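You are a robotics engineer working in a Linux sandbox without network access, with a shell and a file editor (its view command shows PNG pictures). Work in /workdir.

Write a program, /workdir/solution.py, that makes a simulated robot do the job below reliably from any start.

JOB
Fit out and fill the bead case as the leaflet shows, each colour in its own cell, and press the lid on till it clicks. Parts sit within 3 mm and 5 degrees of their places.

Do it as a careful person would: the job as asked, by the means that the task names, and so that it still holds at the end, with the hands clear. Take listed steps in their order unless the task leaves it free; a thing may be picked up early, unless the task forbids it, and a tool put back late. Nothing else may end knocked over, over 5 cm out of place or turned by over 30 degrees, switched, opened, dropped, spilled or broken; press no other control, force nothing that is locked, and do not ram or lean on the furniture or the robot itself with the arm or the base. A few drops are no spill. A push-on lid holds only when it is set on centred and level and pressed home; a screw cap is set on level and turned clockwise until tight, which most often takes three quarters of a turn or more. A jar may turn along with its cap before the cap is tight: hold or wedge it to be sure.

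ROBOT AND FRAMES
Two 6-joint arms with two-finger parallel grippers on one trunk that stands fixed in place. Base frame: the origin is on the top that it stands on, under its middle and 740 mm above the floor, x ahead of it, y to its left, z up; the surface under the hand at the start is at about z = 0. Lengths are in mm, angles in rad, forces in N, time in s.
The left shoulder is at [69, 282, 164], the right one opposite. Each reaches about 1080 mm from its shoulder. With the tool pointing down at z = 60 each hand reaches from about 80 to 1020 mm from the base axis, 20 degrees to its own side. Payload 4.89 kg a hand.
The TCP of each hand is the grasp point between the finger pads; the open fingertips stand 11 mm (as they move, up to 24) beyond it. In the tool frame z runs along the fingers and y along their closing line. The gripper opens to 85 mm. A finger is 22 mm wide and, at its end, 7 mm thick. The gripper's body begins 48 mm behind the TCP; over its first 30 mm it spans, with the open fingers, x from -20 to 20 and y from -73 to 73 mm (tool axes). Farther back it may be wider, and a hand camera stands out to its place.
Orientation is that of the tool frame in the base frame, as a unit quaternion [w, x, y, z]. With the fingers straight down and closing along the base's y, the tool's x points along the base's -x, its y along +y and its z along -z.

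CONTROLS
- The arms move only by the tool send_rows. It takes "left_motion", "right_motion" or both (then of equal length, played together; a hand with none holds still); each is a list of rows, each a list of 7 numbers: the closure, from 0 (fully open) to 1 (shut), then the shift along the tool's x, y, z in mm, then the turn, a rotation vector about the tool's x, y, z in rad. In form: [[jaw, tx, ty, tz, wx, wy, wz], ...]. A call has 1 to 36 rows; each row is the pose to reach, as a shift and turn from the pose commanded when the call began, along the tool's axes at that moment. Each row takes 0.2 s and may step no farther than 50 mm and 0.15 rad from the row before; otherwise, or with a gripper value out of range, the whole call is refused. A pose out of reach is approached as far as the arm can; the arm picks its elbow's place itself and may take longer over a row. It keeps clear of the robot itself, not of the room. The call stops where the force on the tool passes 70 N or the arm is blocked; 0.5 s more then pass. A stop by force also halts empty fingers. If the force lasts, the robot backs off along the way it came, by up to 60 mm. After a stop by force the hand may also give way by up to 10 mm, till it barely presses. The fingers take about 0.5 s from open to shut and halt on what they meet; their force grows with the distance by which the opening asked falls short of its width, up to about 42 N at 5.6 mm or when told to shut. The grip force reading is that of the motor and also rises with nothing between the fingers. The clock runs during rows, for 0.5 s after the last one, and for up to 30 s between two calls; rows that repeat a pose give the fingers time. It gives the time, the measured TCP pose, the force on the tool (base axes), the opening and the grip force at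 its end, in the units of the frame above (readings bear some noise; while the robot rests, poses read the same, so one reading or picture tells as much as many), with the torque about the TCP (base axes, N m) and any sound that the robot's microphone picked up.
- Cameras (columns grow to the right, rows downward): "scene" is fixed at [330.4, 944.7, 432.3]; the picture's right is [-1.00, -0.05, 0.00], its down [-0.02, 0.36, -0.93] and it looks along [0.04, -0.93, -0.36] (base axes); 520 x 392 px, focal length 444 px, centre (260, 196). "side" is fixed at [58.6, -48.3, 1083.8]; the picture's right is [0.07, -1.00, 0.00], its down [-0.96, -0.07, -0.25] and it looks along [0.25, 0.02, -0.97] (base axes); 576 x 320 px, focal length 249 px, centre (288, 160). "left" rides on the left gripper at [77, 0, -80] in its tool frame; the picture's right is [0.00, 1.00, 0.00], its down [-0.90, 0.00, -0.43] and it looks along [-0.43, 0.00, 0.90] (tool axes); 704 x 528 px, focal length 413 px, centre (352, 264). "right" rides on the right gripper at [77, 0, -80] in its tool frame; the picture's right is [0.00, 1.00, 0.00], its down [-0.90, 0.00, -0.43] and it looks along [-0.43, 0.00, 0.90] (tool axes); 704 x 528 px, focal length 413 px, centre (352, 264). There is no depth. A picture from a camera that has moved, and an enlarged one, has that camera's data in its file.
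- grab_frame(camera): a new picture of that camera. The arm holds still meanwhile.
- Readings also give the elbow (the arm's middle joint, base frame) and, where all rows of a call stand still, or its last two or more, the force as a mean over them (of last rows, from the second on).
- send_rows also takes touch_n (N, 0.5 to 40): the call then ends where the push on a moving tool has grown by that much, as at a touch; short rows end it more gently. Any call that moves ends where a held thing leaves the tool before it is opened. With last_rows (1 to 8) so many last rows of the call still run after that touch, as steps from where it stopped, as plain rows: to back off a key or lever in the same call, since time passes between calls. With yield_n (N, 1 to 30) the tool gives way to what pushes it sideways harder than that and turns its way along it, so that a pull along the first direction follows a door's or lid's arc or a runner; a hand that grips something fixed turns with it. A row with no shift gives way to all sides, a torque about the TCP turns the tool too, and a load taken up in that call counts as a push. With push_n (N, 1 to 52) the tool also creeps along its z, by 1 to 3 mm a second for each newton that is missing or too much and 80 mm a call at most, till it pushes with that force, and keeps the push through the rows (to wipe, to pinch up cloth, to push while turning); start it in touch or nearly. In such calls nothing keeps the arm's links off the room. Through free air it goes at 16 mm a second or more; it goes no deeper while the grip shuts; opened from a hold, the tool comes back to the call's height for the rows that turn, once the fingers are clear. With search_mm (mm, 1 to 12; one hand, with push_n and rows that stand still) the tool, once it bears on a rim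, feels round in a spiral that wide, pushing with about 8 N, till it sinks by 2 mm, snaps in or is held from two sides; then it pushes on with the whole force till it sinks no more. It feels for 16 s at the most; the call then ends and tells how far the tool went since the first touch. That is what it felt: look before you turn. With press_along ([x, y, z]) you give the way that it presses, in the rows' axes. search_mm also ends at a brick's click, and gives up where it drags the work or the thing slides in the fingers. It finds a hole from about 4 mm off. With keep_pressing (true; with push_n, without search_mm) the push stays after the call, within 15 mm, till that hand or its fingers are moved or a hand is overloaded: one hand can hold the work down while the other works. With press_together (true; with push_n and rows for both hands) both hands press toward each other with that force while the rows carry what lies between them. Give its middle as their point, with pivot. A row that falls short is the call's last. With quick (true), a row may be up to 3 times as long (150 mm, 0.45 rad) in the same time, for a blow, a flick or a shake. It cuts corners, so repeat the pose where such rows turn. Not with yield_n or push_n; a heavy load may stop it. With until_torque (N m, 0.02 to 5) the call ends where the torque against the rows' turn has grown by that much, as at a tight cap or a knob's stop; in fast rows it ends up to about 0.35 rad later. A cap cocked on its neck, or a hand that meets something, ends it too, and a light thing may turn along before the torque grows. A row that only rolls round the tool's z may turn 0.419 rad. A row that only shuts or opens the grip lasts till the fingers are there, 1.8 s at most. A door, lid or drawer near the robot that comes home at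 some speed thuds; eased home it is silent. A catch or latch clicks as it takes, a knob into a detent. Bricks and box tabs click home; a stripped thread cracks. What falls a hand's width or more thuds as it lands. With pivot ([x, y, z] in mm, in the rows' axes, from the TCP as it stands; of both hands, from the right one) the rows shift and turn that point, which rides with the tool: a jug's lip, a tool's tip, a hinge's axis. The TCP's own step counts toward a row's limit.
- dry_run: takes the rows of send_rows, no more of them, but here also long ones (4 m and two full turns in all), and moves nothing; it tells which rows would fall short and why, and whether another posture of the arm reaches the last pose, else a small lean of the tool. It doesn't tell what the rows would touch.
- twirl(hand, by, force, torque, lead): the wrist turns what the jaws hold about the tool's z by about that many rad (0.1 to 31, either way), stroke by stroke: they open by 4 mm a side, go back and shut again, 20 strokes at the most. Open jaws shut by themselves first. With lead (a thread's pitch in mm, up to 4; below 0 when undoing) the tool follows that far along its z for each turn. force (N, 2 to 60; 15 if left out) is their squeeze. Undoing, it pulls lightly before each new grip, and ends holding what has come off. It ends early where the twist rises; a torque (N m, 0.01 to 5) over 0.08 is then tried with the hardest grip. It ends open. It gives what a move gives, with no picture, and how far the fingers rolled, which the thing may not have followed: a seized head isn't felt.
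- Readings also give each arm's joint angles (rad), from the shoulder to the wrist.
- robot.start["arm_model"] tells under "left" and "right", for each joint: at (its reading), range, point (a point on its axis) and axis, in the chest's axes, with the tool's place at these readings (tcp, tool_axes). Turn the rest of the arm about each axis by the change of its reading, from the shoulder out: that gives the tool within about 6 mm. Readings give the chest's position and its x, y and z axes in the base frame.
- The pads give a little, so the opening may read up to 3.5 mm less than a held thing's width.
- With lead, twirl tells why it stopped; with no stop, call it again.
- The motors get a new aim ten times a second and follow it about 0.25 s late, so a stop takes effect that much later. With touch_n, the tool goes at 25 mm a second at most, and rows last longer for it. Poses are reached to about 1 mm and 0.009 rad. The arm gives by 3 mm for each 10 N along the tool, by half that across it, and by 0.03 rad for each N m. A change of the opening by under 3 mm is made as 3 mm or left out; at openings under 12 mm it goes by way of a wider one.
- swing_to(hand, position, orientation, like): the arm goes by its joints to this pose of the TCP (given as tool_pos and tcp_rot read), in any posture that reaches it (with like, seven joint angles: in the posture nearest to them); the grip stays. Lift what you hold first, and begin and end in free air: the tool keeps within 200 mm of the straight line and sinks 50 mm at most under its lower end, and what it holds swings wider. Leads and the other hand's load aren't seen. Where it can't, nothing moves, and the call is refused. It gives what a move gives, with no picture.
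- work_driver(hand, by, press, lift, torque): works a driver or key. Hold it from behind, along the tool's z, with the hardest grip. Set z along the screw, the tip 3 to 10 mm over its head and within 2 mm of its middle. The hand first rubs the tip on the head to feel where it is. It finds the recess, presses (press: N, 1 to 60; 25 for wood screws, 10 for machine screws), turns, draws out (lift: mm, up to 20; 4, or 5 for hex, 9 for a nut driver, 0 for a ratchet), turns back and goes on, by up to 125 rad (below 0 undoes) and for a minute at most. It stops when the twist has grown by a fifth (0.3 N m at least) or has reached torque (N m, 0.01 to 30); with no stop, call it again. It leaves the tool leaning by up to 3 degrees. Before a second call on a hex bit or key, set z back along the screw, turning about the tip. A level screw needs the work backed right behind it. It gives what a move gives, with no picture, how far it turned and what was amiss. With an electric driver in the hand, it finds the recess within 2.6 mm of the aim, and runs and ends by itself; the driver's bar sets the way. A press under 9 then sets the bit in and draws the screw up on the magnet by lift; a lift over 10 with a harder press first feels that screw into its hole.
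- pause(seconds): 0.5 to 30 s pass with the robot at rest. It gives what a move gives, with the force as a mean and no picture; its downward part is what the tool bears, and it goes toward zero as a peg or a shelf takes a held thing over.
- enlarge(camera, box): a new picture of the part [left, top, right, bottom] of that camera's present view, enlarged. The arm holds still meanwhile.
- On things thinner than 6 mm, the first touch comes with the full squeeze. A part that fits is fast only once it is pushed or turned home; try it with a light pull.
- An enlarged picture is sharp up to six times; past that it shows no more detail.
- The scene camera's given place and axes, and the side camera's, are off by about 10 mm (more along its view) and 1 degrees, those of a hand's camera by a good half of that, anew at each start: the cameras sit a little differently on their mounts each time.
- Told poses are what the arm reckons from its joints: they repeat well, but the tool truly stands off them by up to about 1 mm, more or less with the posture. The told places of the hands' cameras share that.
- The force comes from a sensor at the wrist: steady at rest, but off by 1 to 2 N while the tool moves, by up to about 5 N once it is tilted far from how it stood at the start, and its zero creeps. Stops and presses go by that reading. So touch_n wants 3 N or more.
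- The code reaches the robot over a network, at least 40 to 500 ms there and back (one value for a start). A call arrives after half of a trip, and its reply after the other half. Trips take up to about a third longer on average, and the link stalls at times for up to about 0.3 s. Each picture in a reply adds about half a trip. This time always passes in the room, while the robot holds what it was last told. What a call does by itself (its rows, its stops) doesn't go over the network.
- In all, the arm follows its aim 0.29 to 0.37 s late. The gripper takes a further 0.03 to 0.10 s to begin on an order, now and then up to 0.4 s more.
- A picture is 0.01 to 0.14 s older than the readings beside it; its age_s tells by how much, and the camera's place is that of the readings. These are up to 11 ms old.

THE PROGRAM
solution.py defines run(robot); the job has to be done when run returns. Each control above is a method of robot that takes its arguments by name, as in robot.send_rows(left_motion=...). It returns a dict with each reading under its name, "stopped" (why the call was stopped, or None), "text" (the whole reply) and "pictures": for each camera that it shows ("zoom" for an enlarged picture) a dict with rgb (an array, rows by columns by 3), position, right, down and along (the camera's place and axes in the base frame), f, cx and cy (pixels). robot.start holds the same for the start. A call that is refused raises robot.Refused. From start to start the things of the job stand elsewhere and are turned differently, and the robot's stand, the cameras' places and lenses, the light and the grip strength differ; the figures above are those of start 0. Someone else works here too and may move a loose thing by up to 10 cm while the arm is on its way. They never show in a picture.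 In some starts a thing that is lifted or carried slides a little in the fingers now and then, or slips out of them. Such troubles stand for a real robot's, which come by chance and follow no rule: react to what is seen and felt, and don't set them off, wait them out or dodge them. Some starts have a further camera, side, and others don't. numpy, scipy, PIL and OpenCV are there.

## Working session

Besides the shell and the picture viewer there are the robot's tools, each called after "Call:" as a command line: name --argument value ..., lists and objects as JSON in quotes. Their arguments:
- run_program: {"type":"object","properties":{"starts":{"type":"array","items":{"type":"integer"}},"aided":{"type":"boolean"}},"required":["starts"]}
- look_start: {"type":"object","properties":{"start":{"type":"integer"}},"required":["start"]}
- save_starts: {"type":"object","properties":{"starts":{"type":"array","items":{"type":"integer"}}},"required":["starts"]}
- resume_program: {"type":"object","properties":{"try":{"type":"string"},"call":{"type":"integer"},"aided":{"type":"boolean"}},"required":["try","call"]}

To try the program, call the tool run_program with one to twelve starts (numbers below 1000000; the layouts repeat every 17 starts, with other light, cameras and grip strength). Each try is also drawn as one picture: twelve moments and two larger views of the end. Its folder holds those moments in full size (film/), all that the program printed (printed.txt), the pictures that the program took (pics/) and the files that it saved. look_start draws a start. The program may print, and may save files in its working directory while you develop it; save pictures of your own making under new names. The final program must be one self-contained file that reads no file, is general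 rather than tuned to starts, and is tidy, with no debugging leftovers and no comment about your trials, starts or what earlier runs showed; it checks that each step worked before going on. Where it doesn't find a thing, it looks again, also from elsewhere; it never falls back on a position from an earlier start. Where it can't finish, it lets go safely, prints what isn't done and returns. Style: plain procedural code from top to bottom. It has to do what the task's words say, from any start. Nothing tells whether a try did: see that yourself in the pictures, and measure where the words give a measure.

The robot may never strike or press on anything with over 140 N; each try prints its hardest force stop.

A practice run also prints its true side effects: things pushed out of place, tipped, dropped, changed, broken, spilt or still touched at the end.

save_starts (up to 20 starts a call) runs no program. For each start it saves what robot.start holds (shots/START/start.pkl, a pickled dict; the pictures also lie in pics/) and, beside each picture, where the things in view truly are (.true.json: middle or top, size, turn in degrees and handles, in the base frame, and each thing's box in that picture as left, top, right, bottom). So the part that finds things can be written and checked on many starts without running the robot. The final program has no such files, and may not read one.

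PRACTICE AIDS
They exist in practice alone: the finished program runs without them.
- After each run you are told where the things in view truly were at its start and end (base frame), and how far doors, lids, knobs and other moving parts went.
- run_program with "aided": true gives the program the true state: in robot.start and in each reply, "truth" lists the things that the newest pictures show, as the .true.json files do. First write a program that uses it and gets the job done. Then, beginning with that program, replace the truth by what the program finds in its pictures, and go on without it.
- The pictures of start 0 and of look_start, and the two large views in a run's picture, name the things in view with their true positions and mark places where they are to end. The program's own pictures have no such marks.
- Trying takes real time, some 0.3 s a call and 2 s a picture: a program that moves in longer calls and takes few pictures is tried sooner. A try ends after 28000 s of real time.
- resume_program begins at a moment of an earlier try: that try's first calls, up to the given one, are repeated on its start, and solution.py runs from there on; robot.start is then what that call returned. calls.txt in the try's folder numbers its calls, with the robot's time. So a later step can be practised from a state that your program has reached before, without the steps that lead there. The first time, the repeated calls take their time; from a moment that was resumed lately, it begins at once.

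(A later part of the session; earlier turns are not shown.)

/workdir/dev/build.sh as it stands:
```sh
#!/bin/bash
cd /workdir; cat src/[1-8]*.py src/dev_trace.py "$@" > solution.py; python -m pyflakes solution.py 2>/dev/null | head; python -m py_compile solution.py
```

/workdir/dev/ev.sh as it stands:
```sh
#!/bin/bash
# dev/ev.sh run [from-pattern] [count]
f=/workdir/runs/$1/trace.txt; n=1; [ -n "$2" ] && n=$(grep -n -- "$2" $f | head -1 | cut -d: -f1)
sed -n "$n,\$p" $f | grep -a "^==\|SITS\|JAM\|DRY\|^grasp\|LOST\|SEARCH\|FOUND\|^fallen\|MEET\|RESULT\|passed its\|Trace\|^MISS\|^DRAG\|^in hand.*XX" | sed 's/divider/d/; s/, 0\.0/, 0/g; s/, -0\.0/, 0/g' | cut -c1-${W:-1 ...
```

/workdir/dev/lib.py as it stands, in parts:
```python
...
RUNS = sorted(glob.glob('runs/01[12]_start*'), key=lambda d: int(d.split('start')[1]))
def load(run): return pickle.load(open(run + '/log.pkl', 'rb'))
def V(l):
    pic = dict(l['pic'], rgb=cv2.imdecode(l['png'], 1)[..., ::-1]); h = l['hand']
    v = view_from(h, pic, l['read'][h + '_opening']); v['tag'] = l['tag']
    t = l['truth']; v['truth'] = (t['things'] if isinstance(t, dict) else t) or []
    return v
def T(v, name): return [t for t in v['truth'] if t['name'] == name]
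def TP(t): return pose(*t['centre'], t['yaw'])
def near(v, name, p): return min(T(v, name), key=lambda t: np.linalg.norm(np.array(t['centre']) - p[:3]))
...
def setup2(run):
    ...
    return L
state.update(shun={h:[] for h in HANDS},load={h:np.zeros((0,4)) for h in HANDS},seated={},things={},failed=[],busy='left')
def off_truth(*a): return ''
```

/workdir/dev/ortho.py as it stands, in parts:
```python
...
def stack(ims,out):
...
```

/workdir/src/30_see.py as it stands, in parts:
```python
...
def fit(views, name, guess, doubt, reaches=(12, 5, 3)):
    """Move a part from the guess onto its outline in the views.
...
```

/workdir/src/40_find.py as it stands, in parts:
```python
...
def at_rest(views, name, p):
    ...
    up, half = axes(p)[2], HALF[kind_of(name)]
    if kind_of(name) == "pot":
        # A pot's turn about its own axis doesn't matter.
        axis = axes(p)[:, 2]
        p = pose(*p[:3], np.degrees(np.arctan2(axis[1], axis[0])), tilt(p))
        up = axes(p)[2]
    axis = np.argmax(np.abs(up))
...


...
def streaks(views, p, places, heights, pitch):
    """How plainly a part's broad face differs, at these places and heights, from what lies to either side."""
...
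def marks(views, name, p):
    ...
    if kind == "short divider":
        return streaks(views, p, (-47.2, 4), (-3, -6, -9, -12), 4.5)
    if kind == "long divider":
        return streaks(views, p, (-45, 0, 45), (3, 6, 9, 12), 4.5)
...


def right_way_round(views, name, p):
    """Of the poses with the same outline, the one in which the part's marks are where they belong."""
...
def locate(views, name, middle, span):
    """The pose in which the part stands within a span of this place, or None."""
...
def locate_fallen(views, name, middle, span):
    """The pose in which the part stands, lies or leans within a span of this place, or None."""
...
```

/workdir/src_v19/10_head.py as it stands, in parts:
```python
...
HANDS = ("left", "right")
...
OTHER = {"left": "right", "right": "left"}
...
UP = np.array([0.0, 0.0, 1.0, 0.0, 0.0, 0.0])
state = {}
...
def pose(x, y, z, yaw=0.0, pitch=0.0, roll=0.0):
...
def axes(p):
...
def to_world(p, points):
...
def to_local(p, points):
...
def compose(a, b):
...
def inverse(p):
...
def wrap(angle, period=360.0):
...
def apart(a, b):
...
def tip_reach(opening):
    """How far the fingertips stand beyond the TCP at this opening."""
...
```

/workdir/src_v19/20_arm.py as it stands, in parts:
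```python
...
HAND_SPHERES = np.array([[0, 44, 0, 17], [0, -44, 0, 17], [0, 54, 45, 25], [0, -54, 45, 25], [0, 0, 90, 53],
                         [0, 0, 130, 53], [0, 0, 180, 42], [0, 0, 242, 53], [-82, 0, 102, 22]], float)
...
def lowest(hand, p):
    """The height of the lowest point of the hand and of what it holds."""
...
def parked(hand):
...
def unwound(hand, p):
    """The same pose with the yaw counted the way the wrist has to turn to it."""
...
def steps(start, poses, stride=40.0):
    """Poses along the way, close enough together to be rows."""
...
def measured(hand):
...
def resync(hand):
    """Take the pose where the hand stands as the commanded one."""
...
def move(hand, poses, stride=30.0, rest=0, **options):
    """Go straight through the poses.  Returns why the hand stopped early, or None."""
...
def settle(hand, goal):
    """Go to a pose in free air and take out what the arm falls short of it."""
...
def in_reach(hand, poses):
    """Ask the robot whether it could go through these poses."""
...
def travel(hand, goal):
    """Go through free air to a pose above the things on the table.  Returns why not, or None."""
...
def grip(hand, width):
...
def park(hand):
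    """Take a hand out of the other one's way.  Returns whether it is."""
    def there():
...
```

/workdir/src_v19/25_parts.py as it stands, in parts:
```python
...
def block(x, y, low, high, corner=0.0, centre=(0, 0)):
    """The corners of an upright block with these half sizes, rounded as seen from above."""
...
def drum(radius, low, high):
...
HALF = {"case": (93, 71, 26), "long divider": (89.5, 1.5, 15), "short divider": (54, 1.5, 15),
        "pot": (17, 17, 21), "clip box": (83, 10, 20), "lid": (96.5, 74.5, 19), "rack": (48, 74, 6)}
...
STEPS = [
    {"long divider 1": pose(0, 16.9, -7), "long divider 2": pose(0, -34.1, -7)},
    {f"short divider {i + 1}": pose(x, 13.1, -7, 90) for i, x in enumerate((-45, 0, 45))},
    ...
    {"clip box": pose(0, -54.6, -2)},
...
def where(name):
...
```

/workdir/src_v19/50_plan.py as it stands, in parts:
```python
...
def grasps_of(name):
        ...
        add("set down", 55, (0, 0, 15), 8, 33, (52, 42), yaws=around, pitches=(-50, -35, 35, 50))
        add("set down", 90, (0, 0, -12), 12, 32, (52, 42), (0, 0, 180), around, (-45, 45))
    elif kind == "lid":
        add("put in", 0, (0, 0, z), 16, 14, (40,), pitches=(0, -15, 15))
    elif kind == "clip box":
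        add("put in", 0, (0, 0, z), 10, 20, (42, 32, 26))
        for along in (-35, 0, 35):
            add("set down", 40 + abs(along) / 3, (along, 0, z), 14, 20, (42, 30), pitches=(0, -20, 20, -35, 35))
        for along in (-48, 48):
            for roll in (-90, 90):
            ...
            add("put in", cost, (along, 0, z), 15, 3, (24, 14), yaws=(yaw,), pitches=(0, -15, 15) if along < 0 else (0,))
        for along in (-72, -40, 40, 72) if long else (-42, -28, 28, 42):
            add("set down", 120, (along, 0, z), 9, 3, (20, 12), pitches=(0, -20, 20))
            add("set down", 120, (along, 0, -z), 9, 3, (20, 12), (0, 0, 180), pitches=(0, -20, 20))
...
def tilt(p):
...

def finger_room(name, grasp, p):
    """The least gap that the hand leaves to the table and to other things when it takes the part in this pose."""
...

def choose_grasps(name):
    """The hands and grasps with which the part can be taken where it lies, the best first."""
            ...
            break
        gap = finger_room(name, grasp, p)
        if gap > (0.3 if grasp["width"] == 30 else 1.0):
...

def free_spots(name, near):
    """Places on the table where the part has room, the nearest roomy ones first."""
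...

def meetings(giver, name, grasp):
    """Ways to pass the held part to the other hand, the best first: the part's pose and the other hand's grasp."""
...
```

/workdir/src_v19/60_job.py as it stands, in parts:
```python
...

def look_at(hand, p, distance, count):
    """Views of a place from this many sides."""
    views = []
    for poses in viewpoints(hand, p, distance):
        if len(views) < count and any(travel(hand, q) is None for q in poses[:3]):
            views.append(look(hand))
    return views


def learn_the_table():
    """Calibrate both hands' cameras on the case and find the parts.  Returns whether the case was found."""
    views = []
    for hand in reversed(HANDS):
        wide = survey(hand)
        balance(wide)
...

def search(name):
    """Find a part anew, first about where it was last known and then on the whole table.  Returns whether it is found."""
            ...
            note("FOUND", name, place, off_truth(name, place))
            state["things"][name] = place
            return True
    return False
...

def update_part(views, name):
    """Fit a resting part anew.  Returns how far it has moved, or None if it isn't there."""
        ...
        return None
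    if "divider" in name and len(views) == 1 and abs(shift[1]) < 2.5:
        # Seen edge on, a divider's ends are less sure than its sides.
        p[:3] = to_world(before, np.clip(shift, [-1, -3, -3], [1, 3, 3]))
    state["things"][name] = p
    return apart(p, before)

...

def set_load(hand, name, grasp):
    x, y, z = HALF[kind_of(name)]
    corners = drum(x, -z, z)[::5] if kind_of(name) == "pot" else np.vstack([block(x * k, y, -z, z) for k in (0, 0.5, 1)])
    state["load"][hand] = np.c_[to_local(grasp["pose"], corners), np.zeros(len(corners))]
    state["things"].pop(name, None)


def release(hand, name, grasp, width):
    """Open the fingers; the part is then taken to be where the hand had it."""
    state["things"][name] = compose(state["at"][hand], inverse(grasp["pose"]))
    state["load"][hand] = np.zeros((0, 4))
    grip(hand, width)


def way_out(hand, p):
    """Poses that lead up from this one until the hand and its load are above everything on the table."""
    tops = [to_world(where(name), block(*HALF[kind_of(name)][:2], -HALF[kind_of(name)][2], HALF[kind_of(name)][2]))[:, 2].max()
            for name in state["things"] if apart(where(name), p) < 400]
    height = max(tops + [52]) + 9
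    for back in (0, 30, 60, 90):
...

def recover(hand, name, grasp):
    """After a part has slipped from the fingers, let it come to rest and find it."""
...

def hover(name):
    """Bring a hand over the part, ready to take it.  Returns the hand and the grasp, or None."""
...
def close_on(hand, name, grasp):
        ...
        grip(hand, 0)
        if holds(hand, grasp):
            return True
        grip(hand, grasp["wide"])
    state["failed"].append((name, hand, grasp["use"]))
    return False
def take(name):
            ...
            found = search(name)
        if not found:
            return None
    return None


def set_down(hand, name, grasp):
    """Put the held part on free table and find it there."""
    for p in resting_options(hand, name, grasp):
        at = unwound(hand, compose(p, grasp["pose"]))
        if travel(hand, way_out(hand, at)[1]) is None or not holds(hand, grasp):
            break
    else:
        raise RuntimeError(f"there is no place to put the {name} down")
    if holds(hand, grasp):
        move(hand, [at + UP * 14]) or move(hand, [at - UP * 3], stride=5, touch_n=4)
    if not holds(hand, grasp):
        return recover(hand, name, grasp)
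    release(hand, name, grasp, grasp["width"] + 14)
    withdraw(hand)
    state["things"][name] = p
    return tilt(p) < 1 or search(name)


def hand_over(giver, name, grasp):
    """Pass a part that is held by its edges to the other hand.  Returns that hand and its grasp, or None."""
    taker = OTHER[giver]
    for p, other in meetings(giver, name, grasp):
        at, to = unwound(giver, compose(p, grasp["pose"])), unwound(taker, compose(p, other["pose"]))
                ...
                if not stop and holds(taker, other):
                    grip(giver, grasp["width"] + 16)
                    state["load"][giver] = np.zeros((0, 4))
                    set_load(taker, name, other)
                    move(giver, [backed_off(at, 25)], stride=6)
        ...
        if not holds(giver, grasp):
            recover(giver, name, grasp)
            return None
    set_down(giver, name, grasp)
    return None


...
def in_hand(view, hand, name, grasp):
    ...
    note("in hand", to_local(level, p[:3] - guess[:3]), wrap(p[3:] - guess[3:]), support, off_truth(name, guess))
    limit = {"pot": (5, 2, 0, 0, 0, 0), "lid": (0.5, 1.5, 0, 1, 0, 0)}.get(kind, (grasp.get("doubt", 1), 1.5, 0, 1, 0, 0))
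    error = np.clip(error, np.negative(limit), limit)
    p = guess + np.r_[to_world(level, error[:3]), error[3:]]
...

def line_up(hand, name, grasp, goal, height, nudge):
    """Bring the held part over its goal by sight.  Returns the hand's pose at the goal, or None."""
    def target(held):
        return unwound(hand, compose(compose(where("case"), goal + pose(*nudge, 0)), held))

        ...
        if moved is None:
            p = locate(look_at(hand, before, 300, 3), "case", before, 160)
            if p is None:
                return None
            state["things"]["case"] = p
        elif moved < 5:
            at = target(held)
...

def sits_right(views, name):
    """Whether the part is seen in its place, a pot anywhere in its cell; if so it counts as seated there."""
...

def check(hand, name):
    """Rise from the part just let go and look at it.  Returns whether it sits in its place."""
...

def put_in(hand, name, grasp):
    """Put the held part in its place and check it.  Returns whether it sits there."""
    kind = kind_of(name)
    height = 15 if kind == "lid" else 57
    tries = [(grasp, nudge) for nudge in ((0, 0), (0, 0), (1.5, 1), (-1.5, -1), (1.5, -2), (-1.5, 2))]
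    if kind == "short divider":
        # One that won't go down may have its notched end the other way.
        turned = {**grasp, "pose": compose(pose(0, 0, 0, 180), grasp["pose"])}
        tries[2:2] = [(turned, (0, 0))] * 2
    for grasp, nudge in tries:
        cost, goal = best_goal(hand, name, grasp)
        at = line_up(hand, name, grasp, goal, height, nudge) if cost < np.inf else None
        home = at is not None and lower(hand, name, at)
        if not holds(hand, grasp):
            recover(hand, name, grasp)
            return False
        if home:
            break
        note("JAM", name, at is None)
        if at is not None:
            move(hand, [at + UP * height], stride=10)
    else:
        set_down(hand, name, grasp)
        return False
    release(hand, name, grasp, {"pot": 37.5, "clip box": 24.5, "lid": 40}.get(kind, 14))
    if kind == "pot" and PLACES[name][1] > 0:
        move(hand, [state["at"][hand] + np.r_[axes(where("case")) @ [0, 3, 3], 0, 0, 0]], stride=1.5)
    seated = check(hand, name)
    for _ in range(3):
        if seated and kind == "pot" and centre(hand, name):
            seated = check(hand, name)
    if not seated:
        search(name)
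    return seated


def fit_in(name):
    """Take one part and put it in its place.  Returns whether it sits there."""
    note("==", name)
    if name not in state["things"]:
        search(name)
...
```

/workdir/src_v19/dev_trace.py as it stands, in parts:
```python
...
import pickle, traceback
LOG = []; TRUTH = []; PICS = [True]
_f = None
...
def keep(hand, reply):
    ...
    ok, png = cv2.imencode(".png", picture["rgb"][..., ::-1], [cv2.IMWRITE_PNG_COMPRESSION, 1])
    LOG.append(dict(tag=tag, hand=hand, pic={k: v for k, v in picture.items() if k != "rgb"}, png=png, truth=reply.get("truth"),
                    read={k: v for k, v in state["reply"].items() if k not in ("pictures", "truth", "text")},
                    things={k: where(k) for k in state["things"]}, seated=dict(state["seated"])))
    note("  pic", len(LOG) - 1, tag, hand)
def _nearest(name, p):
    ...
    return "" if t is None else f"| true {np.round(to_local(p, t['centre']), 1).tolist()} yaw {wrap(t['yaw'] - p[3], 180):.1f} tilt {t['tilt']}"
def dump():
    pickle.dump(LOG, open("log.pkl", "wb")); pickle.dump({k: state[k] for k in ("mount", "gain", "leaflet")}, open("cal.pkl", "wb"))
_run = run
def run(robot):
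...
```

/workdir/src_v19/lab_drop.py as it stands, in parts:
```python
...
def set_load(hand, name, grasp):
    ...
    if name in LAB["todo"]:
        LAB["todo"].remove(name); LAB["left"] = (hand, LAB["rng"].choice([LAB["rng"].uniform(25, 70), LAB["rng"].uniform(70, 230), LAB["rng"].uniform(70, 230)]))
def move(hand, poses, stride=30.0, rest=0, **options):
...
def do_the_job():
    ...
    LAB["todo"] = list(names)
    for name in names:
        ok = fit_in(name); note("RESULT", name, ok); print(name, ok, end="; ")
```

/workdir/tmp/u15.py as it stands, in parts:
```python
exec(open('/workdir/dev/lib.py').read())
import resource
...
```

```bash
cd /workdir; cat > dev/edit.py <<'EOF'
def sub(path, pairs):
    s=open(path).read()
    for a,b in pairs:
        assert s.count(a)==1,(path,s.count(a),a)
        s=s.replace(a,b)
    open(path,'w').write(s)
def between(path,a,b):
    s=open(path).read(); i=s.index(a); return s[i:s.index(b,i)] if b else s[i:]
EOF
python - <<'EOF'
exec(open('dev/edit.py').read())
sub('src/40_find.py',[
('''        return streaks(views, p, (-47.2, 4), (-3, -6, -9, -12), 4.5)
''','''        return streaks(views, p, (-47.2, 4), (-2.5, -4, -5.5) if abs(axes(p)[2, 2]) > 0.97 else (-3, -6, -9, -12), 4.5)
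''')])
P='src/50_plan.py'
sub(P,[
('''        add("set down", 90, (0, 0, -12), 12, 32, (52, 42), (0, 0, 180), around, (-45, 45))
''','''        add("set down", 90, (0, 0, -12), 12, 32, (52, 42), (0, 0, 180), around, (-45, 45))
        for pitch in (-70, -90, -110):
            add("set down", 130, (0, 0, 10), 7, 33, (52, 42), (0, pitch, 0))
        add("set down", 160, (0, 0, 0), 7, 42, (58, 50), (0, -90, 0), (-90, 90))
'''),
('''        for along in (-35, 0, 35):
            add("set down", 40 + abs(along) / 3, (along, 0, z), 14, 20, (42, 30), pitches=(0, -20, 20, -35, 35))
''','''        for along in (-62, -35, 0, 35, 62):
            for depth, cost in ((14, 40), (8, 55)):
                add("set down", cost + abs(along) / 2, (along, 0, z), depth, 20, (42, 30), pitches=(0, -20, 20, -35, 35))
'''),
('''        for along in (-72, -40, 40, 72) if long else (-42, -28, 28, 42):
''','''        for along in (-78, -60, -40, 40, 60, 78) if long else (-46, -37, -28, 28, 37, 46):
'''),
(between(P,'def free_spots','def meetings'),
'''def frame_of(name):
    """Points along a part's edges."""
    x, y, z = HALF[kind_of(name)]
    return drum(x, -z, z)[::5] if kind_of(name) == "pot" else np.vstack([block(x * k / 6, y, -z, z) for k in range(7)])


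def drags(name):
    """Ways to draw a lying part to free table under the shut fingertips, the best first: hand, first and last pose."""
    p, options = where(name), []
    frame = to_world(p, frame_of(name))
    least = min(free_space(frame, name).min(), 1) - 1.5
    for heading in np.radians(range(0, 360, 15)):
        for run in range(10, 101, 10):
            shift = run * np.array([np.cos(heading), np.sin(heading), 0])
            if free_space(frame + shift, name).min() < least or (frame + shift)[:, 0].min() < 90:
                break
            space = min(free_space((frame + shift) * [1, 1, 0] + [0, 0, 2], name).min(), 28)
            for along in (0, -0.3, 0.3, -0.6, 0.6) if space > 12 else ():
                point = to_world(p, [along * HALF[kind_of(name)][0], 0, 0])
                options.append((0.15 * run + 15 * abs(along) - space, point + [0, 0, tip_reach(0) + 1], shift))
    found = []
    for _, point, shift in sorted(options, key=lambda option: option[0])[:40]:
        starts = [(hand, pose(*point, p[3] + turn)) for hand in HANDS for turn in (0, 180, 90, -90)]
        for hand, start in sorted(starts, key=lambda entry: effort(*entry)):
            end = start + pose(*shift)
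            if max(effort(hand, start), effort(hand, end)) < np.inf and all(
                    hand_room(name, at, 0, 0) > 0.5 for at in steps(start, [start, end], 15)):
                found.append((hand, start, end))
                break
        if len(found) == 3:
            break
    return found


def free_spots(name, near):
    """Places on the table where the part has room, the nearest roomy ones first."""
    spots = np.stack(np.meshgrid(np.arange(160, 480, 20), np.arange(-320, 321, 20), 12), axis=-1).reshape(-1, 3)
    space = free_space(spots.astype(float), name)
    costs = 0.25 * np.hypot(*(spots[:, :2] - near[:2]).T) - np.minimum(space, 100) + 0.3 * np.maximum(240 - spots[:, 0], 0)
    return [spots[i] for i in np.argsort(costs) if space[i] > 35]


def resting_options(hand, name, grasp):
    """Poses on free table in which the held part can be let go: standing if it can be, else leaning or as it hangs."""
    now, frame = state["at"][hand], frame_of(name)
    rests = {"pot": [pose(0, 0, 0), *[compose(pose(0, 0, 0, 0, pitch), pose(0, 0, 0, -grasp["pose"][3])) for pitch in (90, -90)]],
             "clip box": [pose(0, 0, 0), pose(0, 0, 0, roll=135)], "lid": [pose(0, 0, 0)]
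             }.get(kind_of(name), [pose(0, 0, 0, roll=roll) for roll in (50, 130)])
    for rest in rests + [inverse(grasp["pose"]) * [0, 0, 0, 1, 1, 1]]:
        fingers = to_world(compose(rest, grasp["pose"]), finger_points(grasp["width"], grasp["width"] + 10))
        height = max(-to_world(rest, frame)[:, 2].min(), 0.5 - fingers[:, 2].min())
        options = []
        for spot in free_spots(name, now)[:30]:
            for yaw in range(-180, 180, 30):
                p = compose(pose(spot[0], spot[1], height, yaw), rest)
                at = compose(p, grasp["pose"])
                cost = effort(hand, at)
                space = free_space(to_world(p, frame), name).min() if cost < np.inf else 0
                if space > 12:
                    cost += min(effort(hand, pose(spot[0], spot[1], 56, yaw)), 60) + 0.1 * abs(unwound(hand, at)[3] - now[3])
                    options.append((cost + 0.15 * apart(at, now) - 0.8 * min(space, 60), p))
        options = [p for _, p in sorted(options, key=lambda option: option[0])[:30]]
        yield from [p for p in options if hand_room(name, compose(p, grasp["pose"]), grasp["width"], grasp["width"] + 10) > 0.3][:5]


'''),
(between(P,'def finger_room','def choose_grasps'),
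'''def hand_room(name, at, width, wide):
    """The least gap that a hand in this pose leaves to the table and to all things but one, as its fingers move."""
    points = to_world(at, finger_points(width, wide))
    spheres = to_world(at, HAND_SPHERES[2:, :3])
    body = np.minimum(free_space(spheres, name), spheres[:, 2]) - HAND_SPHERES[2:, 3]
    return min(free_space(points, name).min(), points[:, 2].min(), body.min())


'''),
('gap = finger_room(name, grasp, p)','gap = hand_room(name, compose(p, grasp["pose"]), grasp["width"], grasp["wide"])'),
])
J='src/60_job.py'
sub(J,[
(between(J,'def look_at','def learn_the_table'),
'''def look_at(hand, p, distance, count):
    """Views of a place from this many sides."""
    views = []
    for poses in viewpoints(hand, p, distance):
        for q in poses[:3] if len(views) < count else ():
            stop = travel(hand, q)
            if stop is None:
                views.append(look(hand))
            if stop != "no way":
                break
    return views


'''),
(between(J,'def search','def update_part'),
'''def find_case(views):
    """Find the case anew in these views.  Returns whether it is found."""
    before = where("case")
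    p = locate(views, "case", before, 170) if views else None
    note("CASE", before, p)
    if p is not None:
        state["things"]["case"] = pose(*p[:3], before[3] + wrap(p[3] - before[3], 180))
    return p is not None


def update_case(views, name="case"):
    """Fit the case anew.  Returns how far it has moved, or None if it isn't there."""
    before = where("case")
    p, support = fit(views, name, before, (4, 4, 0, 2, 0, 0), (14, 5, 3))
    note("case", p - before, support)
    if support < 0.55:
        return None
    state["things"]["case"] = p
    return apart(p, before) + 1.5 * abs(wrap(p[3] - before[3]))


def sits_right(views, name):
    """Whether the part is seen in its place, a pot anywhere in its cell; if so it counts as seated there."""
    kind, place = kind_of(name), PLACES[name]
    doubt = (6, 6, 2, 0, 0, 0) if kind == "pot" else (2, 3, 2, 2, 2, 0) if len(views) > 1 else (3, 3, 0, 2, 0, 0)
    p, support = fit(views, name, compose(where("case"), place), doubt, (22, 8, 3) if kind == "pot" else (12, 5, 3))
    error = compose(inverse(compose(where("case"), place)), p)
    note("SITS", name, error, support, off_place(name))
    if support < 0.35 or np.abs(error[:2]).max() > {"pot": 10, "lid": 6}.get(kind, 3.5) or np.abs(error[2:]).max() > 3.5:
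        return False
    if kind == "long divider" and tilt(right_way_round(views, name, p)) > 90:
        return False
    state["seated"][name] = compose(place, error * [1, 1, 0, 0, 0, 0])
    return True


def search(name):
    """Find a part anew, first about where it was last known and then on the whole table.  Returns whether it is found."""
    state["seated"].pop(name, None)
    last = state["things"].pop(name, None)
    note("SEARCH", name, last)
    for place in (last, None, None):
        if place is None:
            views = survey(OTHER[state["busy"]])
            place = locate_fallen(views + survey(OTHER[state["busy"]]), name, TABLE_MIDDLE, TABLE_SPAN)
        for distance, span in ((290, 230), (220, 70)) if place is not None else ():
            hand = hand_for(place)
            work_with(hand)
            state["jaw"][hand] = 85
            views = look_at(hand, pose(place[0], place[1], 20, place[3]), distance, 4)
            if apart(place, where("case")) < 160 and name != "lid" and update_case(views) is None:
                find_case(views)
            place = locate_fallen(views, name, place, span) if views else None
            if place is None:
                break
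        if place is not None:
            note("FOUND", name, place, off_truth(name, place))
            state["things"][name] = place
            if name != "lid" and np.linalg.norm(place[:3] - to_world(where("case"), PLACES[name][:3])) < 12:
                sits_right(views, name)
            return True
    return False


'''),
(between(J,'''    if "divider" in name and len(views) == 1''','''    state["things"][name] = p
    return apart'''),
'''    if "divider" in name and len(views) == 1 and abs(shift[1]) < 2.5:
        # Seen edge on, a divider's ends are less sure than its sides.
        limit = np.array([1 if "long" in name else 0.2, 3, 3])
        p[:3] = to_world(before, np.clip(shift, -limit, limit))
'''),
(between(J,'def set_load','def way_out'),
'''def set_load(hand, name, grasp):
    corners = to_local(grasp["pose"], frame_of(name))
    state["load"][hand], state["held"][hand] = np.c_[corners, np.zeros(len(corners))], (name, grasp)
    state["things"].pop(name, None)


def unload(hand):
    """Count the hand as empty; the part is taken to be where the hand had it."""
    name, grasp = state["held"][hand]
    state["things"][name] = compose(state["at"][hand], inverse(grasp["pose"]))
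    state["load"][hand], state["held"][hand] = np.zeros((0, 4)), None


'''),
('''    tops = [to_world(where(name), block(*HALF[kind_of(name)][:2], -HALF[kind_of(name)][2], HALF[kind_of(name)][2]))[:, 2].max()
            for name in state["things"] if apart(where(name), p) < 400]
''','''    tops = [to_world(where(name), frame_of(name))[:, 2].max() for name in state["things"] if apart(where(name), p) < 400]
'''),
(between(J,'def recover','def hover'),
'''def recover(hand, name):
    """After a part has slipped from the fingers, let it come to rest and find it."""
    note("LOST", name, state["at"][hand])
    unload(hand)
    move(hand, way_out(hand, state["at"][hand]), rest=8)
    return search(name)


def drag(name):
    """Draw a part that leaves the fingers no room to where it does, and find it there.  Returns whether it is found."""
    for hand, start, end in drags(name) if kind_of(name) not in ("pot", "lid") and tilt(where(name)) > 12 else ():
        work_with(hand)
        state["jaw"][hand] = 0
        start, end = unwound(hand, start), unwound(hand, end)
        note("DRAG", name, hand, start, end)
        if travel(hand, way_out(hand, start)[1]) is None and in_reach(hand, [start, end]):
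            settle(hand, start + UP * 24)
            move(hand, [start - UP * 4], stride=3, touch_n=4)
            move(hand, [state["at"][hand] + end - start], stride=3, push_n=5)
            resync(hand)
            withdraw(hand)
            state["things"][name] = where(name) + (end - start) * [1, 1, 0, 0, 0, 0]
            return search(name)
    return False


'''),
('''            if holds(hand, grasp):
                return hand, grasp
            found = recover(hand, name, grasp)
''','''            if holds(hand, grasp):
                return hand, grasp
            found = recover(hand, name)
'''),
('''        if not found:
            return None
    return None
''','''        if not found or name in state["seated"]:
            return None
    return None
'''),
(between(J,'def set_down','def hand_over'),
'''def set_down(hand, name, grasp):
    """Put the held part on free table.  Returns whether it stands there."""
    for p in resting_options(hand, name, grasp) if holds(hand, grasp) else ():
        at = unwound(hand, compose(p, grasp["pose"]))
        note("REST", name, p, at)
        if travel(hand, way_out(hand, at)[1]) is None or not holds(hand, grasp):
            break
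    else:
        at = state["at"][hand] - UP * (lowest(hand, state["at"][hand]) - 45)
    if holds(hand, grasp):
        move(hand, [at + UP * 14]) or move(hand, [at - UP * 3], stride=5, touch_n=4)
    kept = holds(hand, grasp)
    unload(hand)
    grip(hand, grasp["width"] + 10)
    withdraw(hand)
    standing = kept and tilt(where(name)) < 3 and where(name)[2] < HALF[kind_of(name)][2] + 3
    if standing:
        state["things"][name] = where(name) * [1, 1, 0, 1, 0, 0] + UP * HALF[kind_of(name)][2]
    return standing


'''),
('''                    grip(giver, grasp["width"] + 16)
                    state["load"][giver] = np.zeros((0, 4))
''','''                    unload(giver)
                    grip(giver, grasp["width"] + 16)
'''),
('''            recover(giver, name, grasp)
            return None
    set_down(giver, name, grasp)
    return None
''','''            recover(giver, name)
            return None
    set_down(giver, name, grasp) or search(name)
    return None
'''),
('''    limit = {"pot": (5, 2, 0, 0, 0, 0), "lid": (0.5, 1.5, 0, 1, 0, 0)}.get(kind, (grasp.get("doubt", 1), 1.5, 0, 1, 0, 0))
''','''    limit = (5, 2, 0, 0, 0, 0) if kind == "pot" else (grasp.get("doubt", 0.4), 1.5, 0, 1, 0, 0)
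'''),
('compose(compose(where("case"), goal + pose(*nudge, 0)), held)','compose(compose(where("case"), goal), held)'),
('def line_up(hand, name, grasp, goal, height, nudge):','def line_up(hand, name, grasp, goal, height):'),
('''            p = locate(look_at(hand, before, 300, 3), "case", before, 160)
            if p is None:
                return None
            state["things"]["case"] = p
''','''            work_with(OTHER[hand])
            found = find_case(look_at(OTHER[hand], before, 330, 3))
            work_with(hand)
            if not found:
                return None
'''),
(between(J,'def sits_right','def check'),''),
(between(J,'def put_in',None),
'''def put_in(hand, name, grasp):
    """Put the held part in its place and let go.  Returns whether it got there."""
    kind = kind_of(name)
    height = 15 if kind == "lid" else 57
    slid = {**grasp, "doubt": 5}
    tries = [(grasp, 0, 0), (slid, 0, 0), (grasp, 2, 0), (grasp, -2, 0), (slid, 0, 1.5), (slid, 0, -1.5)]
    if kind == "short divider":
        # One that won't go down may have its notched end the other way.
        tries.insert(4, ({**slid, "pose": compose(pose(0, 0, 0, 180), grasp["pose"])}, 0, 0))
    for held, along, across in tries:
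        cost, goal = best_goal(hand, name, held)
        at = line_up(hand, name, held, compose(goal, pose(along, across, 0)), height) if cost < np.inf else None
        home = at is not None and lower(hand, name, at)
        if not holds(hand, grasp):
            recover(hand, name)
            return False
        if home:
            break
        note("JAM", name, at is None)
        if at is not None:
            move(hand, [at + UP * height], stride=10)
    else:
        set_down(hand, name, grasp) or search(name)
        return False
    unload(hand)
    grip(hand, {"pot": 37.5, "clip box": 24.5, "lid": 40}.get(kind, 14))
    if kind == "pot" and PLACES[name][1] > 0:
        move(hand, [state["at"][hand] + np.r_[axes(where("case")) @ [0, 3, 3], 0, 0, 0]], stride=1.5)
    return True


def fit_in(name, may_drag):
    """Take one part, put it in its place and see that it sits there."""
    note("==", name)
    if name not in state["things"]:
        search(name)
    elif kind_of(name) == "short divider" and tilt(where(name)) < 1:
        examine(name)
    for _ in range(8):
        if name not in state["things"] or name in state["seated"]:
            break
        held = take(name)
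        if held is None:
            if may_drag and name in state["things"] and name not in state["seated"] and drag(name):
                continue
            break
        if held[1]["use"] == "hand over":
            held = hand_over(held[0], name, held[1])
        if held and held[1]["use"] == "set down":
            set_down(held[0], name, held[1]) or search(name)
        elif held and put_in(held[0], name, held[1]):
            check(held[0], name) or search(name)
    for _ in range(3):
        if kind_of(name) == "pot" and name in state["seated"] and centre(state["busy"], name):
            check(state["busy"], name) or search(name)


def do_the_job():
    for hand in HANDS:
        move(hand, [state["at"][hand] * [1, 1, 0, 1, 1, 1] + UP * 345])
    for hand in HANDS:
        park(hand)
    if not learn_the_table():
        return
    for step in STEPS:
        for attempt in range(4):
            for name in step:
                if name not in state["seated"]:
                    fit_in(name, attempt > 0)
        if any(name not in state["seated"] for name in step):
            return


def run(robot):
    state.update(robot=robot, reply=robot.start, busy="right", leaflet=(520, 0), things={}, seated={}, failed=[], gain={})
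    for key, value in (("jaw", 85), ("mount", np.zeros(6)), ("load", np.zeros((0, 4))), ("held", None), ("shun", [])):
        state[key] = dict.fromkeys(HANDS, value)
    state["commanded"] = {hand: measured(hand) for hand in HANDS}
    state["at"] = {hand: measured(hand) * [1, 1, 1, 0, 0, 0] for hand in HANDS}
    try:
        do_the_job()
    except (robot.Refused, RuntimeError) as trouble:
        print("Giving up:", trouble)
    for hand in sorted(HANDS, key=lambda hand: hand != state["busy"]):
        if state["held"][hand]:
            set_down(hand, *state["held"][hand])
        park(hand)
    missing = [name for name in PLACES if name not in state["seated"]]
    print("Not in place: " + ", ".join(missing) if missing else "The case is filled and its lid is on.")
'''),
])
EOF
grep -n "def sits_right\|def check\|def search\|def update_case\|release(" src/60_job.py
```

```text
100:def update_case(views, name="case"):
111:def sits_right(views, name):
126:def search(name):
439:def check(hand, name):
```

```bash
cd /workdir; python - <<'EOF'
exec(open('dev/edit.py').read())
sub('src/60_job.py',[
('''        at = state["at"][hand] - UP * (lowest(hand, state["at"][hand]) - 45)
    if holds(hand, grasp):
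        move(hand, [at + UP * 14]) or move(hand, [at - UP * 3], stride=5, touch_n=4)
''','''        at = state["at"][hand] - UP * lowest(hand, state["at"][hand])
    if holds(hand, grasp):
        move(hand, [at + UP * 14, at - UP * 3], stride=5, touch_n=4)
''')])
sub('src/dev_trace.py',[
('LOG = []; TRUTH = []; PICS = [True]','LOG = [0]; TRUTH = []'),
('    LOG.append(dict(tag=tag,','    entry = (dict(tag=tag,'),
('''    note("  pic", len(LOG) - 1, tag, hand)''','''    with open("log.pkl", "ab") as f: pickle.dump(entry, f)
    pickle.dump({k: state[k] for k in ("mount", "gain", "leaflet")}, open("cal.pkl", "wb"))
    note("  pic", LOG[0], tag, hand); LOG[0] += 1'''),
(between('src/dev_trace.py','def dump','_run = run'),''),
('    dump()\n','    import resource, time; note("RSS", resource.getrusage(0).ru_maxrss // 1000, "CPU", time.process_time())\n'),
])
sub('dev/lib.py',[("def load(run): return pickle.load(open(run + '/log.pkl', 'rb'))",
'''def load(run):
    out=[]
    with open(run + '/log.pkl', 'rb') as f:
        while True:
            try: e=pickle.load(f)
            except EOFError: return out
            out+= e if isinstance(e,list) else [e]'''),
("state.update(shun=","state.update(held={h:None for h in HANDS},shun=")])
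sub('src/lab_drop.py',[
(between('src/lab_drop.py','    for name in names:',None),
'''    for step in STEPS:
        todo = [n for n in step if n in names]
        for attempt in range(3):
            for name in todo:
                if name not in state["seated"]: fit_in(name, attempt > 0)
        for name in todo: note("RESULT", name, name in state["seated"]); name in state["seated"] or print("FAILED", name, end="; ")
        if "divider" in todo[0] and any(n not in state["seated"] for n in todo): break
'''),
('[LAB["rng"].uniform(25, 70), LAB["rng"].uniform(70, 230), LAB["rng"].uniform(70, 230)]','[LAB["rng"].uniform(20, 70), LAB["rng"].uniform(50, 130), LAB["rng"].uniform(70, 260)]'),
])
EOF
sed -i 's/\^DRAG\\|/^DRAG\\|^REST\\|^CASE\\|^DROP\\|^RSS\\|/' dev/ev.sh
cat > tmp/u16.py <<'EOF'
exec(open('/workdir/dev/lib.py').read())
L=setup2('runs/018_start6'); state['at']={h:parked(h) for h in HANDS}
for name,p,i in (('short divider 2',pose(328.5,312.2,13.5,-103.4,0,90),None),('short divider 3',pose(276.2,289.4,7.8,-102.6,0,115),None),('clip box',pose(280.5,87,48.3,92,-17.9,2),None),('teal pot',pose(154.5,249.6,17,111,90),None)):
    i=[i for i,l in enumerate(L) if l['tag'].startswith('look_at>search') and name not in l['things']][-1]
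    state['things']=dict(L[i]['things']); state['things'][name]=p; t=time.time()
    g=choose_grasps(name); print(name,[(h,x['use'],x['cost']) for h,x in g[:3]],round(time.time()-t,1)); t=time.time()
    if 'pot' not in name: print('  drags',drags(name)[:2],round(time.time()-t,1)); t=time.time()
    for x in ([g[0][1]] if g else [])+[grasps_of(name)[0]]:
        state['at']['left']=compose(p,x['pose'])+UP*80; r=next(resting_options('left',name,x),None); print('  rest',r,None if r is None else compose(r,x['pose']),round(time.time()-t,1)); t=time.time()
EOF
python tmp/u16.py
```

```text
short divider 2 [] 0.5
  drags [] 0.9
  rest [280. 220.  15.   0.  -0.   0.] [258.5  220.    38.84   0.    -0.     0.  ] 1.4
short divider 3 [] 0.0
  drags [('left', array([272.67, 273.59,  32.6 , -12.6 ,   0.  ,   0.  ]), array([237.31, 238.23,  32.6 , -12.6 ,   0.  ,   0.  ]))] 0.6
  rest [ 220.  200.   15. -120.   -0.    0.] [ 230.75  218.62   38.84 -120.     -0.      0.  ] 1.4
clip box [('left', 'put in', 0.0), ('left', 'put in', 0.0), ('right', 'put in', 0.0)] 0.4
  drags [('left', array([279.67, 110.68,  80.75,   2.  ,   0.  ,   0.  ]), array([221.72, 126.21,  80.75,   2.  ,   0.  ,   0.  ])), ('left', array([279.67, 110.68,  80.75,   2.  ,   0.  ,   0.  ]), array([219.67, 110.68,  80.75,   2.  ,   0.  ,   0.  ]))] 1.6
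  rest [180.  80.  20.  90.  -0.   0.] [180.    80.    53.84 -90.    -0.     0.  ] 0.8
  rest [180.  80.  20.  90.  -0.   0.] [180.    80.    53.84  90.    -0.     0.  ] 0.7
teal pot [('left', 'set down', 130.0), ('left', 'set down', 130.0), ('left', 'set down', 145.0)] 0.3
  rest [180. 180.  17.  90.  90.   0.] [180.   184.48  32.18 -90.    20.    -0.  ] 0.7
  rest [180. 180.  21. 120.  -0.   0.] [180.   180.    56.65 -60.    -0.     0.  ] 0.5
```

```bash
cd /workdir; python - <<'EOF'
exec(open('dev/edit.py').read())
P='src/50_plan.py'
sub(P,[
('for run in range(10, 101, 10):','for run in range(10, 161, 10):'),
(between(P,'    rests = {"pot"','    for rest in rests'),
'''    if kind_of(name) == "pot":
        rests = [compose(pose(0, 0, 0, 0, pitch), pose(0, 0, 0, -grasp["pose"][3])) for pitch in (0, 90, -90)]
    else:
        rests = [pose(0, 0, 0, roll=roll) for roll in (0, 145, -145)]
'''),
('''cost + 0.15 * apart(at, now) - 0.8 * min(space, 60), p))''','''cost + 0.15 * apart(at, now) - 0.8 * min(space, 60) + 0.4 * max(0, 260 - spot[0]), p))'''),
])
J='src/60_job.py'
sub(J,[('''    standing = kept and tilt(where(name)) < 3 and where(name)[2] < HALF[kind_of(name)][2] + 3
''','''    standing = kept and "divider" not in name and tilt(where(name)) < 3 and where(name)[2] < HALF[kind_of(name)][2] + 3
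'''),('end - start], stride=3, push_n=5)','end - start], stride=4, push_n=5)')])
EOF
python tmp/u16.py; dev/build.sh src/lab_drop.py; rm -rf runs/019_start{17,18,20,21,27} runs/00[2-9]_*
```

```text
short divider 2 [] 0.5
  drags [('left', array([328.5, 312.2,  38.3, -13.4,   0. ,   0. ]), array([403.5, 442.1,  38.3, -13.4,   0. ,   0. ])), ('left', array([328.5, 312.2,  38.3, -13.4,   0. ,   0. ]), array([367.32, 457.09,  38.3 , -13.4 ,   0.  ,   0.  ]))] 0.9
  rest [280. 220.  15.   0.  -0.   0.] [258.5  220.    38.84   0.    -0.     0.  ] 0.6
short divider 3 [] 0.0
  drags [('left', array([272.67, 273.59,  32.6 , -12.6 ,   0.  ,   0.  ]), array([237.31, 238.23,  32.6 , -12.6 ,   0.  ,   0.  ]))] 0.6
  rest [280. 220.  15.   0.  -0.   0.] [258.5  220.    38.84   0.    -0.     0.  ] 0.6
clip box [('left', 'put in', 0.0), ('left', 'put in', 0.0), ('right', 'put in', 0.0)] 0.4
  drags [('left', array([279.67, 110.68,  80.75,   2.  ,   0.  ,   0.  ]), array([221.72, 126.21,  80.75,   2.  ,   0.  ,   0.  ])), ('left', array([279.67, 110.68,  80.75,   2.  ,   0.  ,   0.  ]), array([219.67, 110.68,  80.75,   2.  ,   0.  ,   0.  ]))] 1.6
  rest [200.  60.  20.  90.  -0.   0.] [200.    60.    53.84 -90.    -0.     0.  ] 0.7
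  rest [200.  60.  20.  90.  -0.   0.] [200.    60.    53.84  90.    -0.     0.  ] 0.7
teal pot [('left', 'set down', 130.0), ('left', 'set down', 130.0), ('left', 'set down', 145.0)] 0.3
  rest [180. 180.  17.  90.  90.   0.] [180.   184.48  32.18 -90.    20.    -0.  ] 0.6
  rest [180. 180.  21. 150.  -0.   0.] [180.   180.    56.65 -30.    -0.     0.  ] 0.5
```

Call:
run_program --starts '[17,18,20,21]' --aided true

```text
start 17: the program ran to its end; ended at 789 s after 504 calls; force stops 0; side effects: none; picture: runs/020_start17/film.png
truly, at the start (base frame, mm): bead case middle [312.0, 92.0, 26.0], turned -90.0 degrees; long divider middle [466.0, 330.0, 19.0], turned -83.0 degrees; long divider middle [433.0, 327.0, 19.0], turned -83.0 degrees; short divider middle [334.0, 315.0, 19.0], turned -83.0 degrees; short divider middle [367.0, 319.0, 19.0], turned -83.0 degrees; short divider middle [400.0, 323.0, 19.0], turned -83.0 degrees; bead pot middle [243.0, -83.0, 21.0], turned -36.0 degrees; bead pot middle [438.0, 51.0, 21.0], turned -8.0 degrees; bead pot middle [113.0, 104.0, 21.0], turned -166.0 degrees; bead pot middle [125.0, -151.0, 21.0], turned 176.0 degrees; bead pot middle [208.0, 402.0, 21.0], turned 128.0 degrees; bead pot middle [163.0, -10.0, 21.0], turned -161.0 degrees; bead pot middle [464.0, -30.0, 21.0], turned 177.0 degrees; bead pot middle [160.0, 319.0, 21.0], turned -61.0 degrees; clip box middle [164.0, 248.0, 20.0], turned -15.0 degrees; case lid middle [393.0, -203.0, 19.0], turned -77.0 degrees
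truly, at the end (base frame, mm): bead case middle [315.0, 93.0, 26.0], turned -90.0 degrees; long divider middle [332.0, 93.0, 19.0], turned -90.0 degrees; long divider middle [281.0, 93.0, 19.0], turned -90.0 degrees; short divider middle [329.0, 48.0, 19.0], turned 0.0 degrees; short divider middle [329.0, 92.0, 19.0], turned 0.0 degrees; short divider middle [328.0, 138.0, 19.0], turned 0.0 degrees; bead pot middle [243.0, -83.0, 21.0], turned -36.0 degrees; bead pot middle [438.0, 51.0, 21.0], turned -8.0 degrees; bead pot middle [113.0, 104.0, 21.0], turned -166.0 degrees; bead pot middle [125.0, -151.0, 21.0], turned 176.0 degrees; bead pot middle [208.0, 402.0, 21.0], turned 128.0 degrees; bead pot middle [163.0, -10.0, 21.0], turned -161.0 degrees; bead pot middle [464.0, -30.0, 21.0], turned 177.0 degrees; bead pot middle [160.0, 319.0, 21.0], turned -61.0 degrees; clip box middle [164.0, 248.0, 20.0], turned -15.0 degrees; case lid middle [393.0, -203.0, 19.0], turned -77.0 degrees
Traceback (most recent call last):
  File "solution.py", line 1803, in run
    _run(robot)
    ~~~~^^^^^^^
  File "solution.py", line 1752, in run
    do_the_job()
    ~~~~~~~~~~^^
  File "solution.py", line 1842, in do_the_job
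    if "divider" in todo[0] and any(n not in state["seated"] for n in todo): break
                    ~~~~^^^
IndexError: list index out of range

start 18: the program ran to its end; ended at 1699 s after 1161 calls; force stops 0; side effects: none; picture: runs/020_start18/film.png
truly, at the start (base frame, mm): bead case middle [370.0, 51.0, 26.0], turned -84.0 degrees; long divider middle [451.0, 260.0, 19.0], turned -105.0 degrees; long divider middle [419.0, 268.0, 19.0], turned -105.0 degrees; short divider middle [323.0, 294.0, 19.0], turned -105.0 degrees; short divider middle [355.0, 286.0, 19.0], turned -105.0 degrees; short divider middle [387.0, 277.0, 19.0], turned -105.0 degrees; bead pot middle [161.0, -278.0, 21.0], turned -66.0 degrees; bead pot middle [494.0, -28.0, 21.0], turned 143.0 degrees; bead pot middle [359.0, 391.0, 21.0], turned -81.0 degrees; bead pot middle [229.0, -288.0, 21.0], turned -134.0 degrees; bead pot middle [249.0, 62.0, 21.0], turned 125.0 degrees; bead pot middle [226.0, -56.0, 21.0], turned 163.0 degrees; bead pot middle [234.0, 261.0, 21.0], turned 98.0 degrees; bead pot middle [227.0, 368.0, 21.0], turned 18.0 degrees; clip box middle [134.0, 207.0, 20.0], turned -52.0 degrees; case lid middle [418.0, -183.0, 19.0], turned -100.0 degrees
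truly, at the end (base frame, mm): bead case middle [371.0, 50.0, 26.0], turned -84.0 degrees; long divider middle [388.0, 52.0, 19.0], turned -84.0 degrees; long divider middle [337.0, 46.0, 19.0], turned -84.0 degrees; short divider middle [390.0, 7.0, 19.0], turned 6.0 degrees; short divider middle [384.0, 52.0, 19.0], turned 6.0 degrees; short divider middle [380.0, 97.0, 19.0], turned 6.0 degrees; bead pot middle [161.0, -278.0, 21.0], turned -66.0 degrees; bead pot middle [411.0, 77.0, 25.0], turned 85.0 degrees; bead pot middle [359.0, 391.0, 21.0], turned -81.0 degrees; bead pot middle [229.0, -288.0, 21.0], turned -134.0 degrees; bead pot middle [249.0, 62.0, 21.0], turned 125.0 degrees; bead pot middle [360.0, 71.0, 25.0], turned 111.0 degrees; bead pot middle [234.0, 261.0, 21.0], turned 98.0 degrees; bead pot middle [197.0, 428.0, 21.0], turned 31.0 degrees; clip box middle [316.0, 46.0, 24.0], turned -84.0 degrees; case lid middle [371.0, 51.0, 63.0], turned -84.0 degrees
FAILED pink pot; Not in place: red pot, yellow pot, green pot, teal pot, purple pot, pink pot

start 20: the program ran to its end; ended at 678 s after 394 calls; force stops 0; side effects: none; picture: runs/020_start20/film.png
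truly, at the start (base frame, mm): bead case middle [347.0, -24.0, 26.0], turned 83.0 degrees; long divider middle [439.0, 236.0, 19.0], turned -114.0 degrees; long divider middle [409.0, 250.0, 19.0], turned -114.0 degrees; short divider middle [319.0, 290.0, 19.0], turned -114.0 degrees; short divider middle [349.0, 277.0, 19.0], turned -114.0 degrees; short divider middle [379.0, 263.0, 19.0], turned -114.0 degrees; bead pot middle [470.0, -123.0, 21.0], turned 92.0 degrees; bead pot middle [131.0, 47.0, 21.0], turned 26.0 degrees; bead pot middle [147.0, 303.0, 21.0], turned 97.0 degrees; bead pot middle [473.0, -11.0, 21.0], turned 91.0 degrees; bead pot middle [136.0, 135.0, 21.0], turned -152.0 degrees; bead pot middle [216.0, -308.0, 21.0], turned 152.0 degrees; bead pot middle [204.0, 28.0, 21.0], turned 81.0 degrees; bead pot middle [208.0, 279.0, 21.0], turned 2.0 degrees; clip box middle [150.0, -95.0, 20.0], turned 75.0 degrees; case lid middle [388.0, -324.0, 19.0], turned -90.0 degrees
truly, at the end (base frame, mm): bead case middle [347.0, -24.0, 26.0], turned 83.0 degrees; long divider middle [329.0, -22.0, 19.0], turned -97.0 degrees; long divider middle [380.0, -28.0, 19.0], turned -97.0 degrees; short divider middle [313.0, 292.0, 19.0], turned -114.0 degrees; short divider middle [344.0, 278.0, 19.0], turned -114.0 degrees; short divider middle [328.0, -67.0, 19.0], turned 173.0 degrees; bead pot middle [470.0, -123.0, 21.0], turned 92.0 degrees; bead pot middle [131.0, 47.0, 21.0], turned 26.0 degrees; bead pot middle [147.0, 303.0, 21.0], turned 97.0 degrees; bead pot middle [473.0, -11.0, 21.0], turned 91.0 degrees; bead pot middle [136.0, 135.0, 21.0], turned -152.0 degrees; bead pot middle [216.0, -308.0, 21.0], turned 152.0 degrees; bead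 pot middle [204.0, 28.0, 21.0], turned 81.0 degrees; bead pot middle [208.0, 279.0, 21.0], turned 2.0 degrees; clip box middle [150.0, -95.0, 20.0], turned 75.0 degrees; case lid middle [388.0, -324.0, 19.0], turned -90.0 degrees
FAILED short divider 2; FAILED short divider 3; Not in place: short divider 2, short divider 3, red pot, orange pot, yellow pot, green pot, teal pot, blue pot, purple pot, pink pot, clip box, lid

start 21: the program ran to its end; ended at 3520 s after 2065 calls; force stops 0; side effects: none; picture: runs/020_start21/film.png
truly, at the start (base frame, mm): bead case middle [333.0, 83.0, 26.0], turned -90.0 degrees; long divider middle [464.0, 296.0, 19.0], turned -93.0 degrees; long divider middle [431.0, 297.0, 19.0], turned -93.0 degrees; short divider middle [332.0, 302.0, 19.0], turned -93.0 degrees; short divider middle [365.0, 301.0, 19.0], turned -93.0 degrees; short divider middle [398.0, 299.0, 19.0], turned -93.0 degrees; bead pot middle [137.0, -170.0, 21.0], turned 153.0 degrees; bead pot middle [175.0, -6.0, 21.0], turned 62.0 degrees; bead pot middle [213.0, 344.0, 21.0], turned 119.0 degrees; bead pot middle [104.0, -83.0, 21.0], turned -30.0 degrees; bead pot middle [200.0, 193.0, 21.0], turned 140.0 degrees; bead pot middle [227.0, -146.0, 21.0], turned -106.0 degrees; bead pot middle [454.0, 128.0, 21.0], turned 114.0 degrees; bead pot middle [490.0, 443.0, 21.0], turned 132.0 degrees; clip box middle [109.0, 119.0, 20.0], turned 90.0 degrees; case lid middle [408.0, -131.0, 19.0], turned -91.0 degrees
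truly, at the end (base frame, mm): bead case middle [333.0, 82.0, 26.0], turned -90.0 degrees; long divider middle [351.0, 82.0, 19.0], turned 90.0 degrees; long divider middle [300.0, 82.0, 19.0], turned -90.0 degrees; short divider middle [347.0, 37.0, 19.0], turned 0.0 degrees; short divider middle [347.0, 82.0, 19.0], turned 0.0 degrees; short divider middle [347.0, 127.0, 19.0], turned -1.0 degrees; bead pot middle [376.0, 149.0, 25.0], turned -11.0 degrees; bead pot middle [175.0, -6.0, 21.0], turned 62.0 degrees; bead pot middle [377.0, 59.0, 25.0], turned 79.0 degrees; bead pot middle [104.0, -83.0, 21.0], turned -30.0 degrees; bead pot middle [200.0, 193.0, 21.0], turned 140.0 degrees; bead pot middle [240.0, -177.0, 17.0], turned -62.0 degrees; bead pot middle [454.0, 128.0, 21.0], turned 114.0 degrees; bead pot middle [490.0, 443.0, 21.0], turned 132.0 degrees; clip box middle [280.0, 81.0, 24.0], turned 90.0 degrees; case lid middle [334.0, 82.0, 63.0], turned -90.0 degrees
FAILED blue pot; Not in place: orange pot, green pot, teal pot, blue pot, purple pot, pink pot
```

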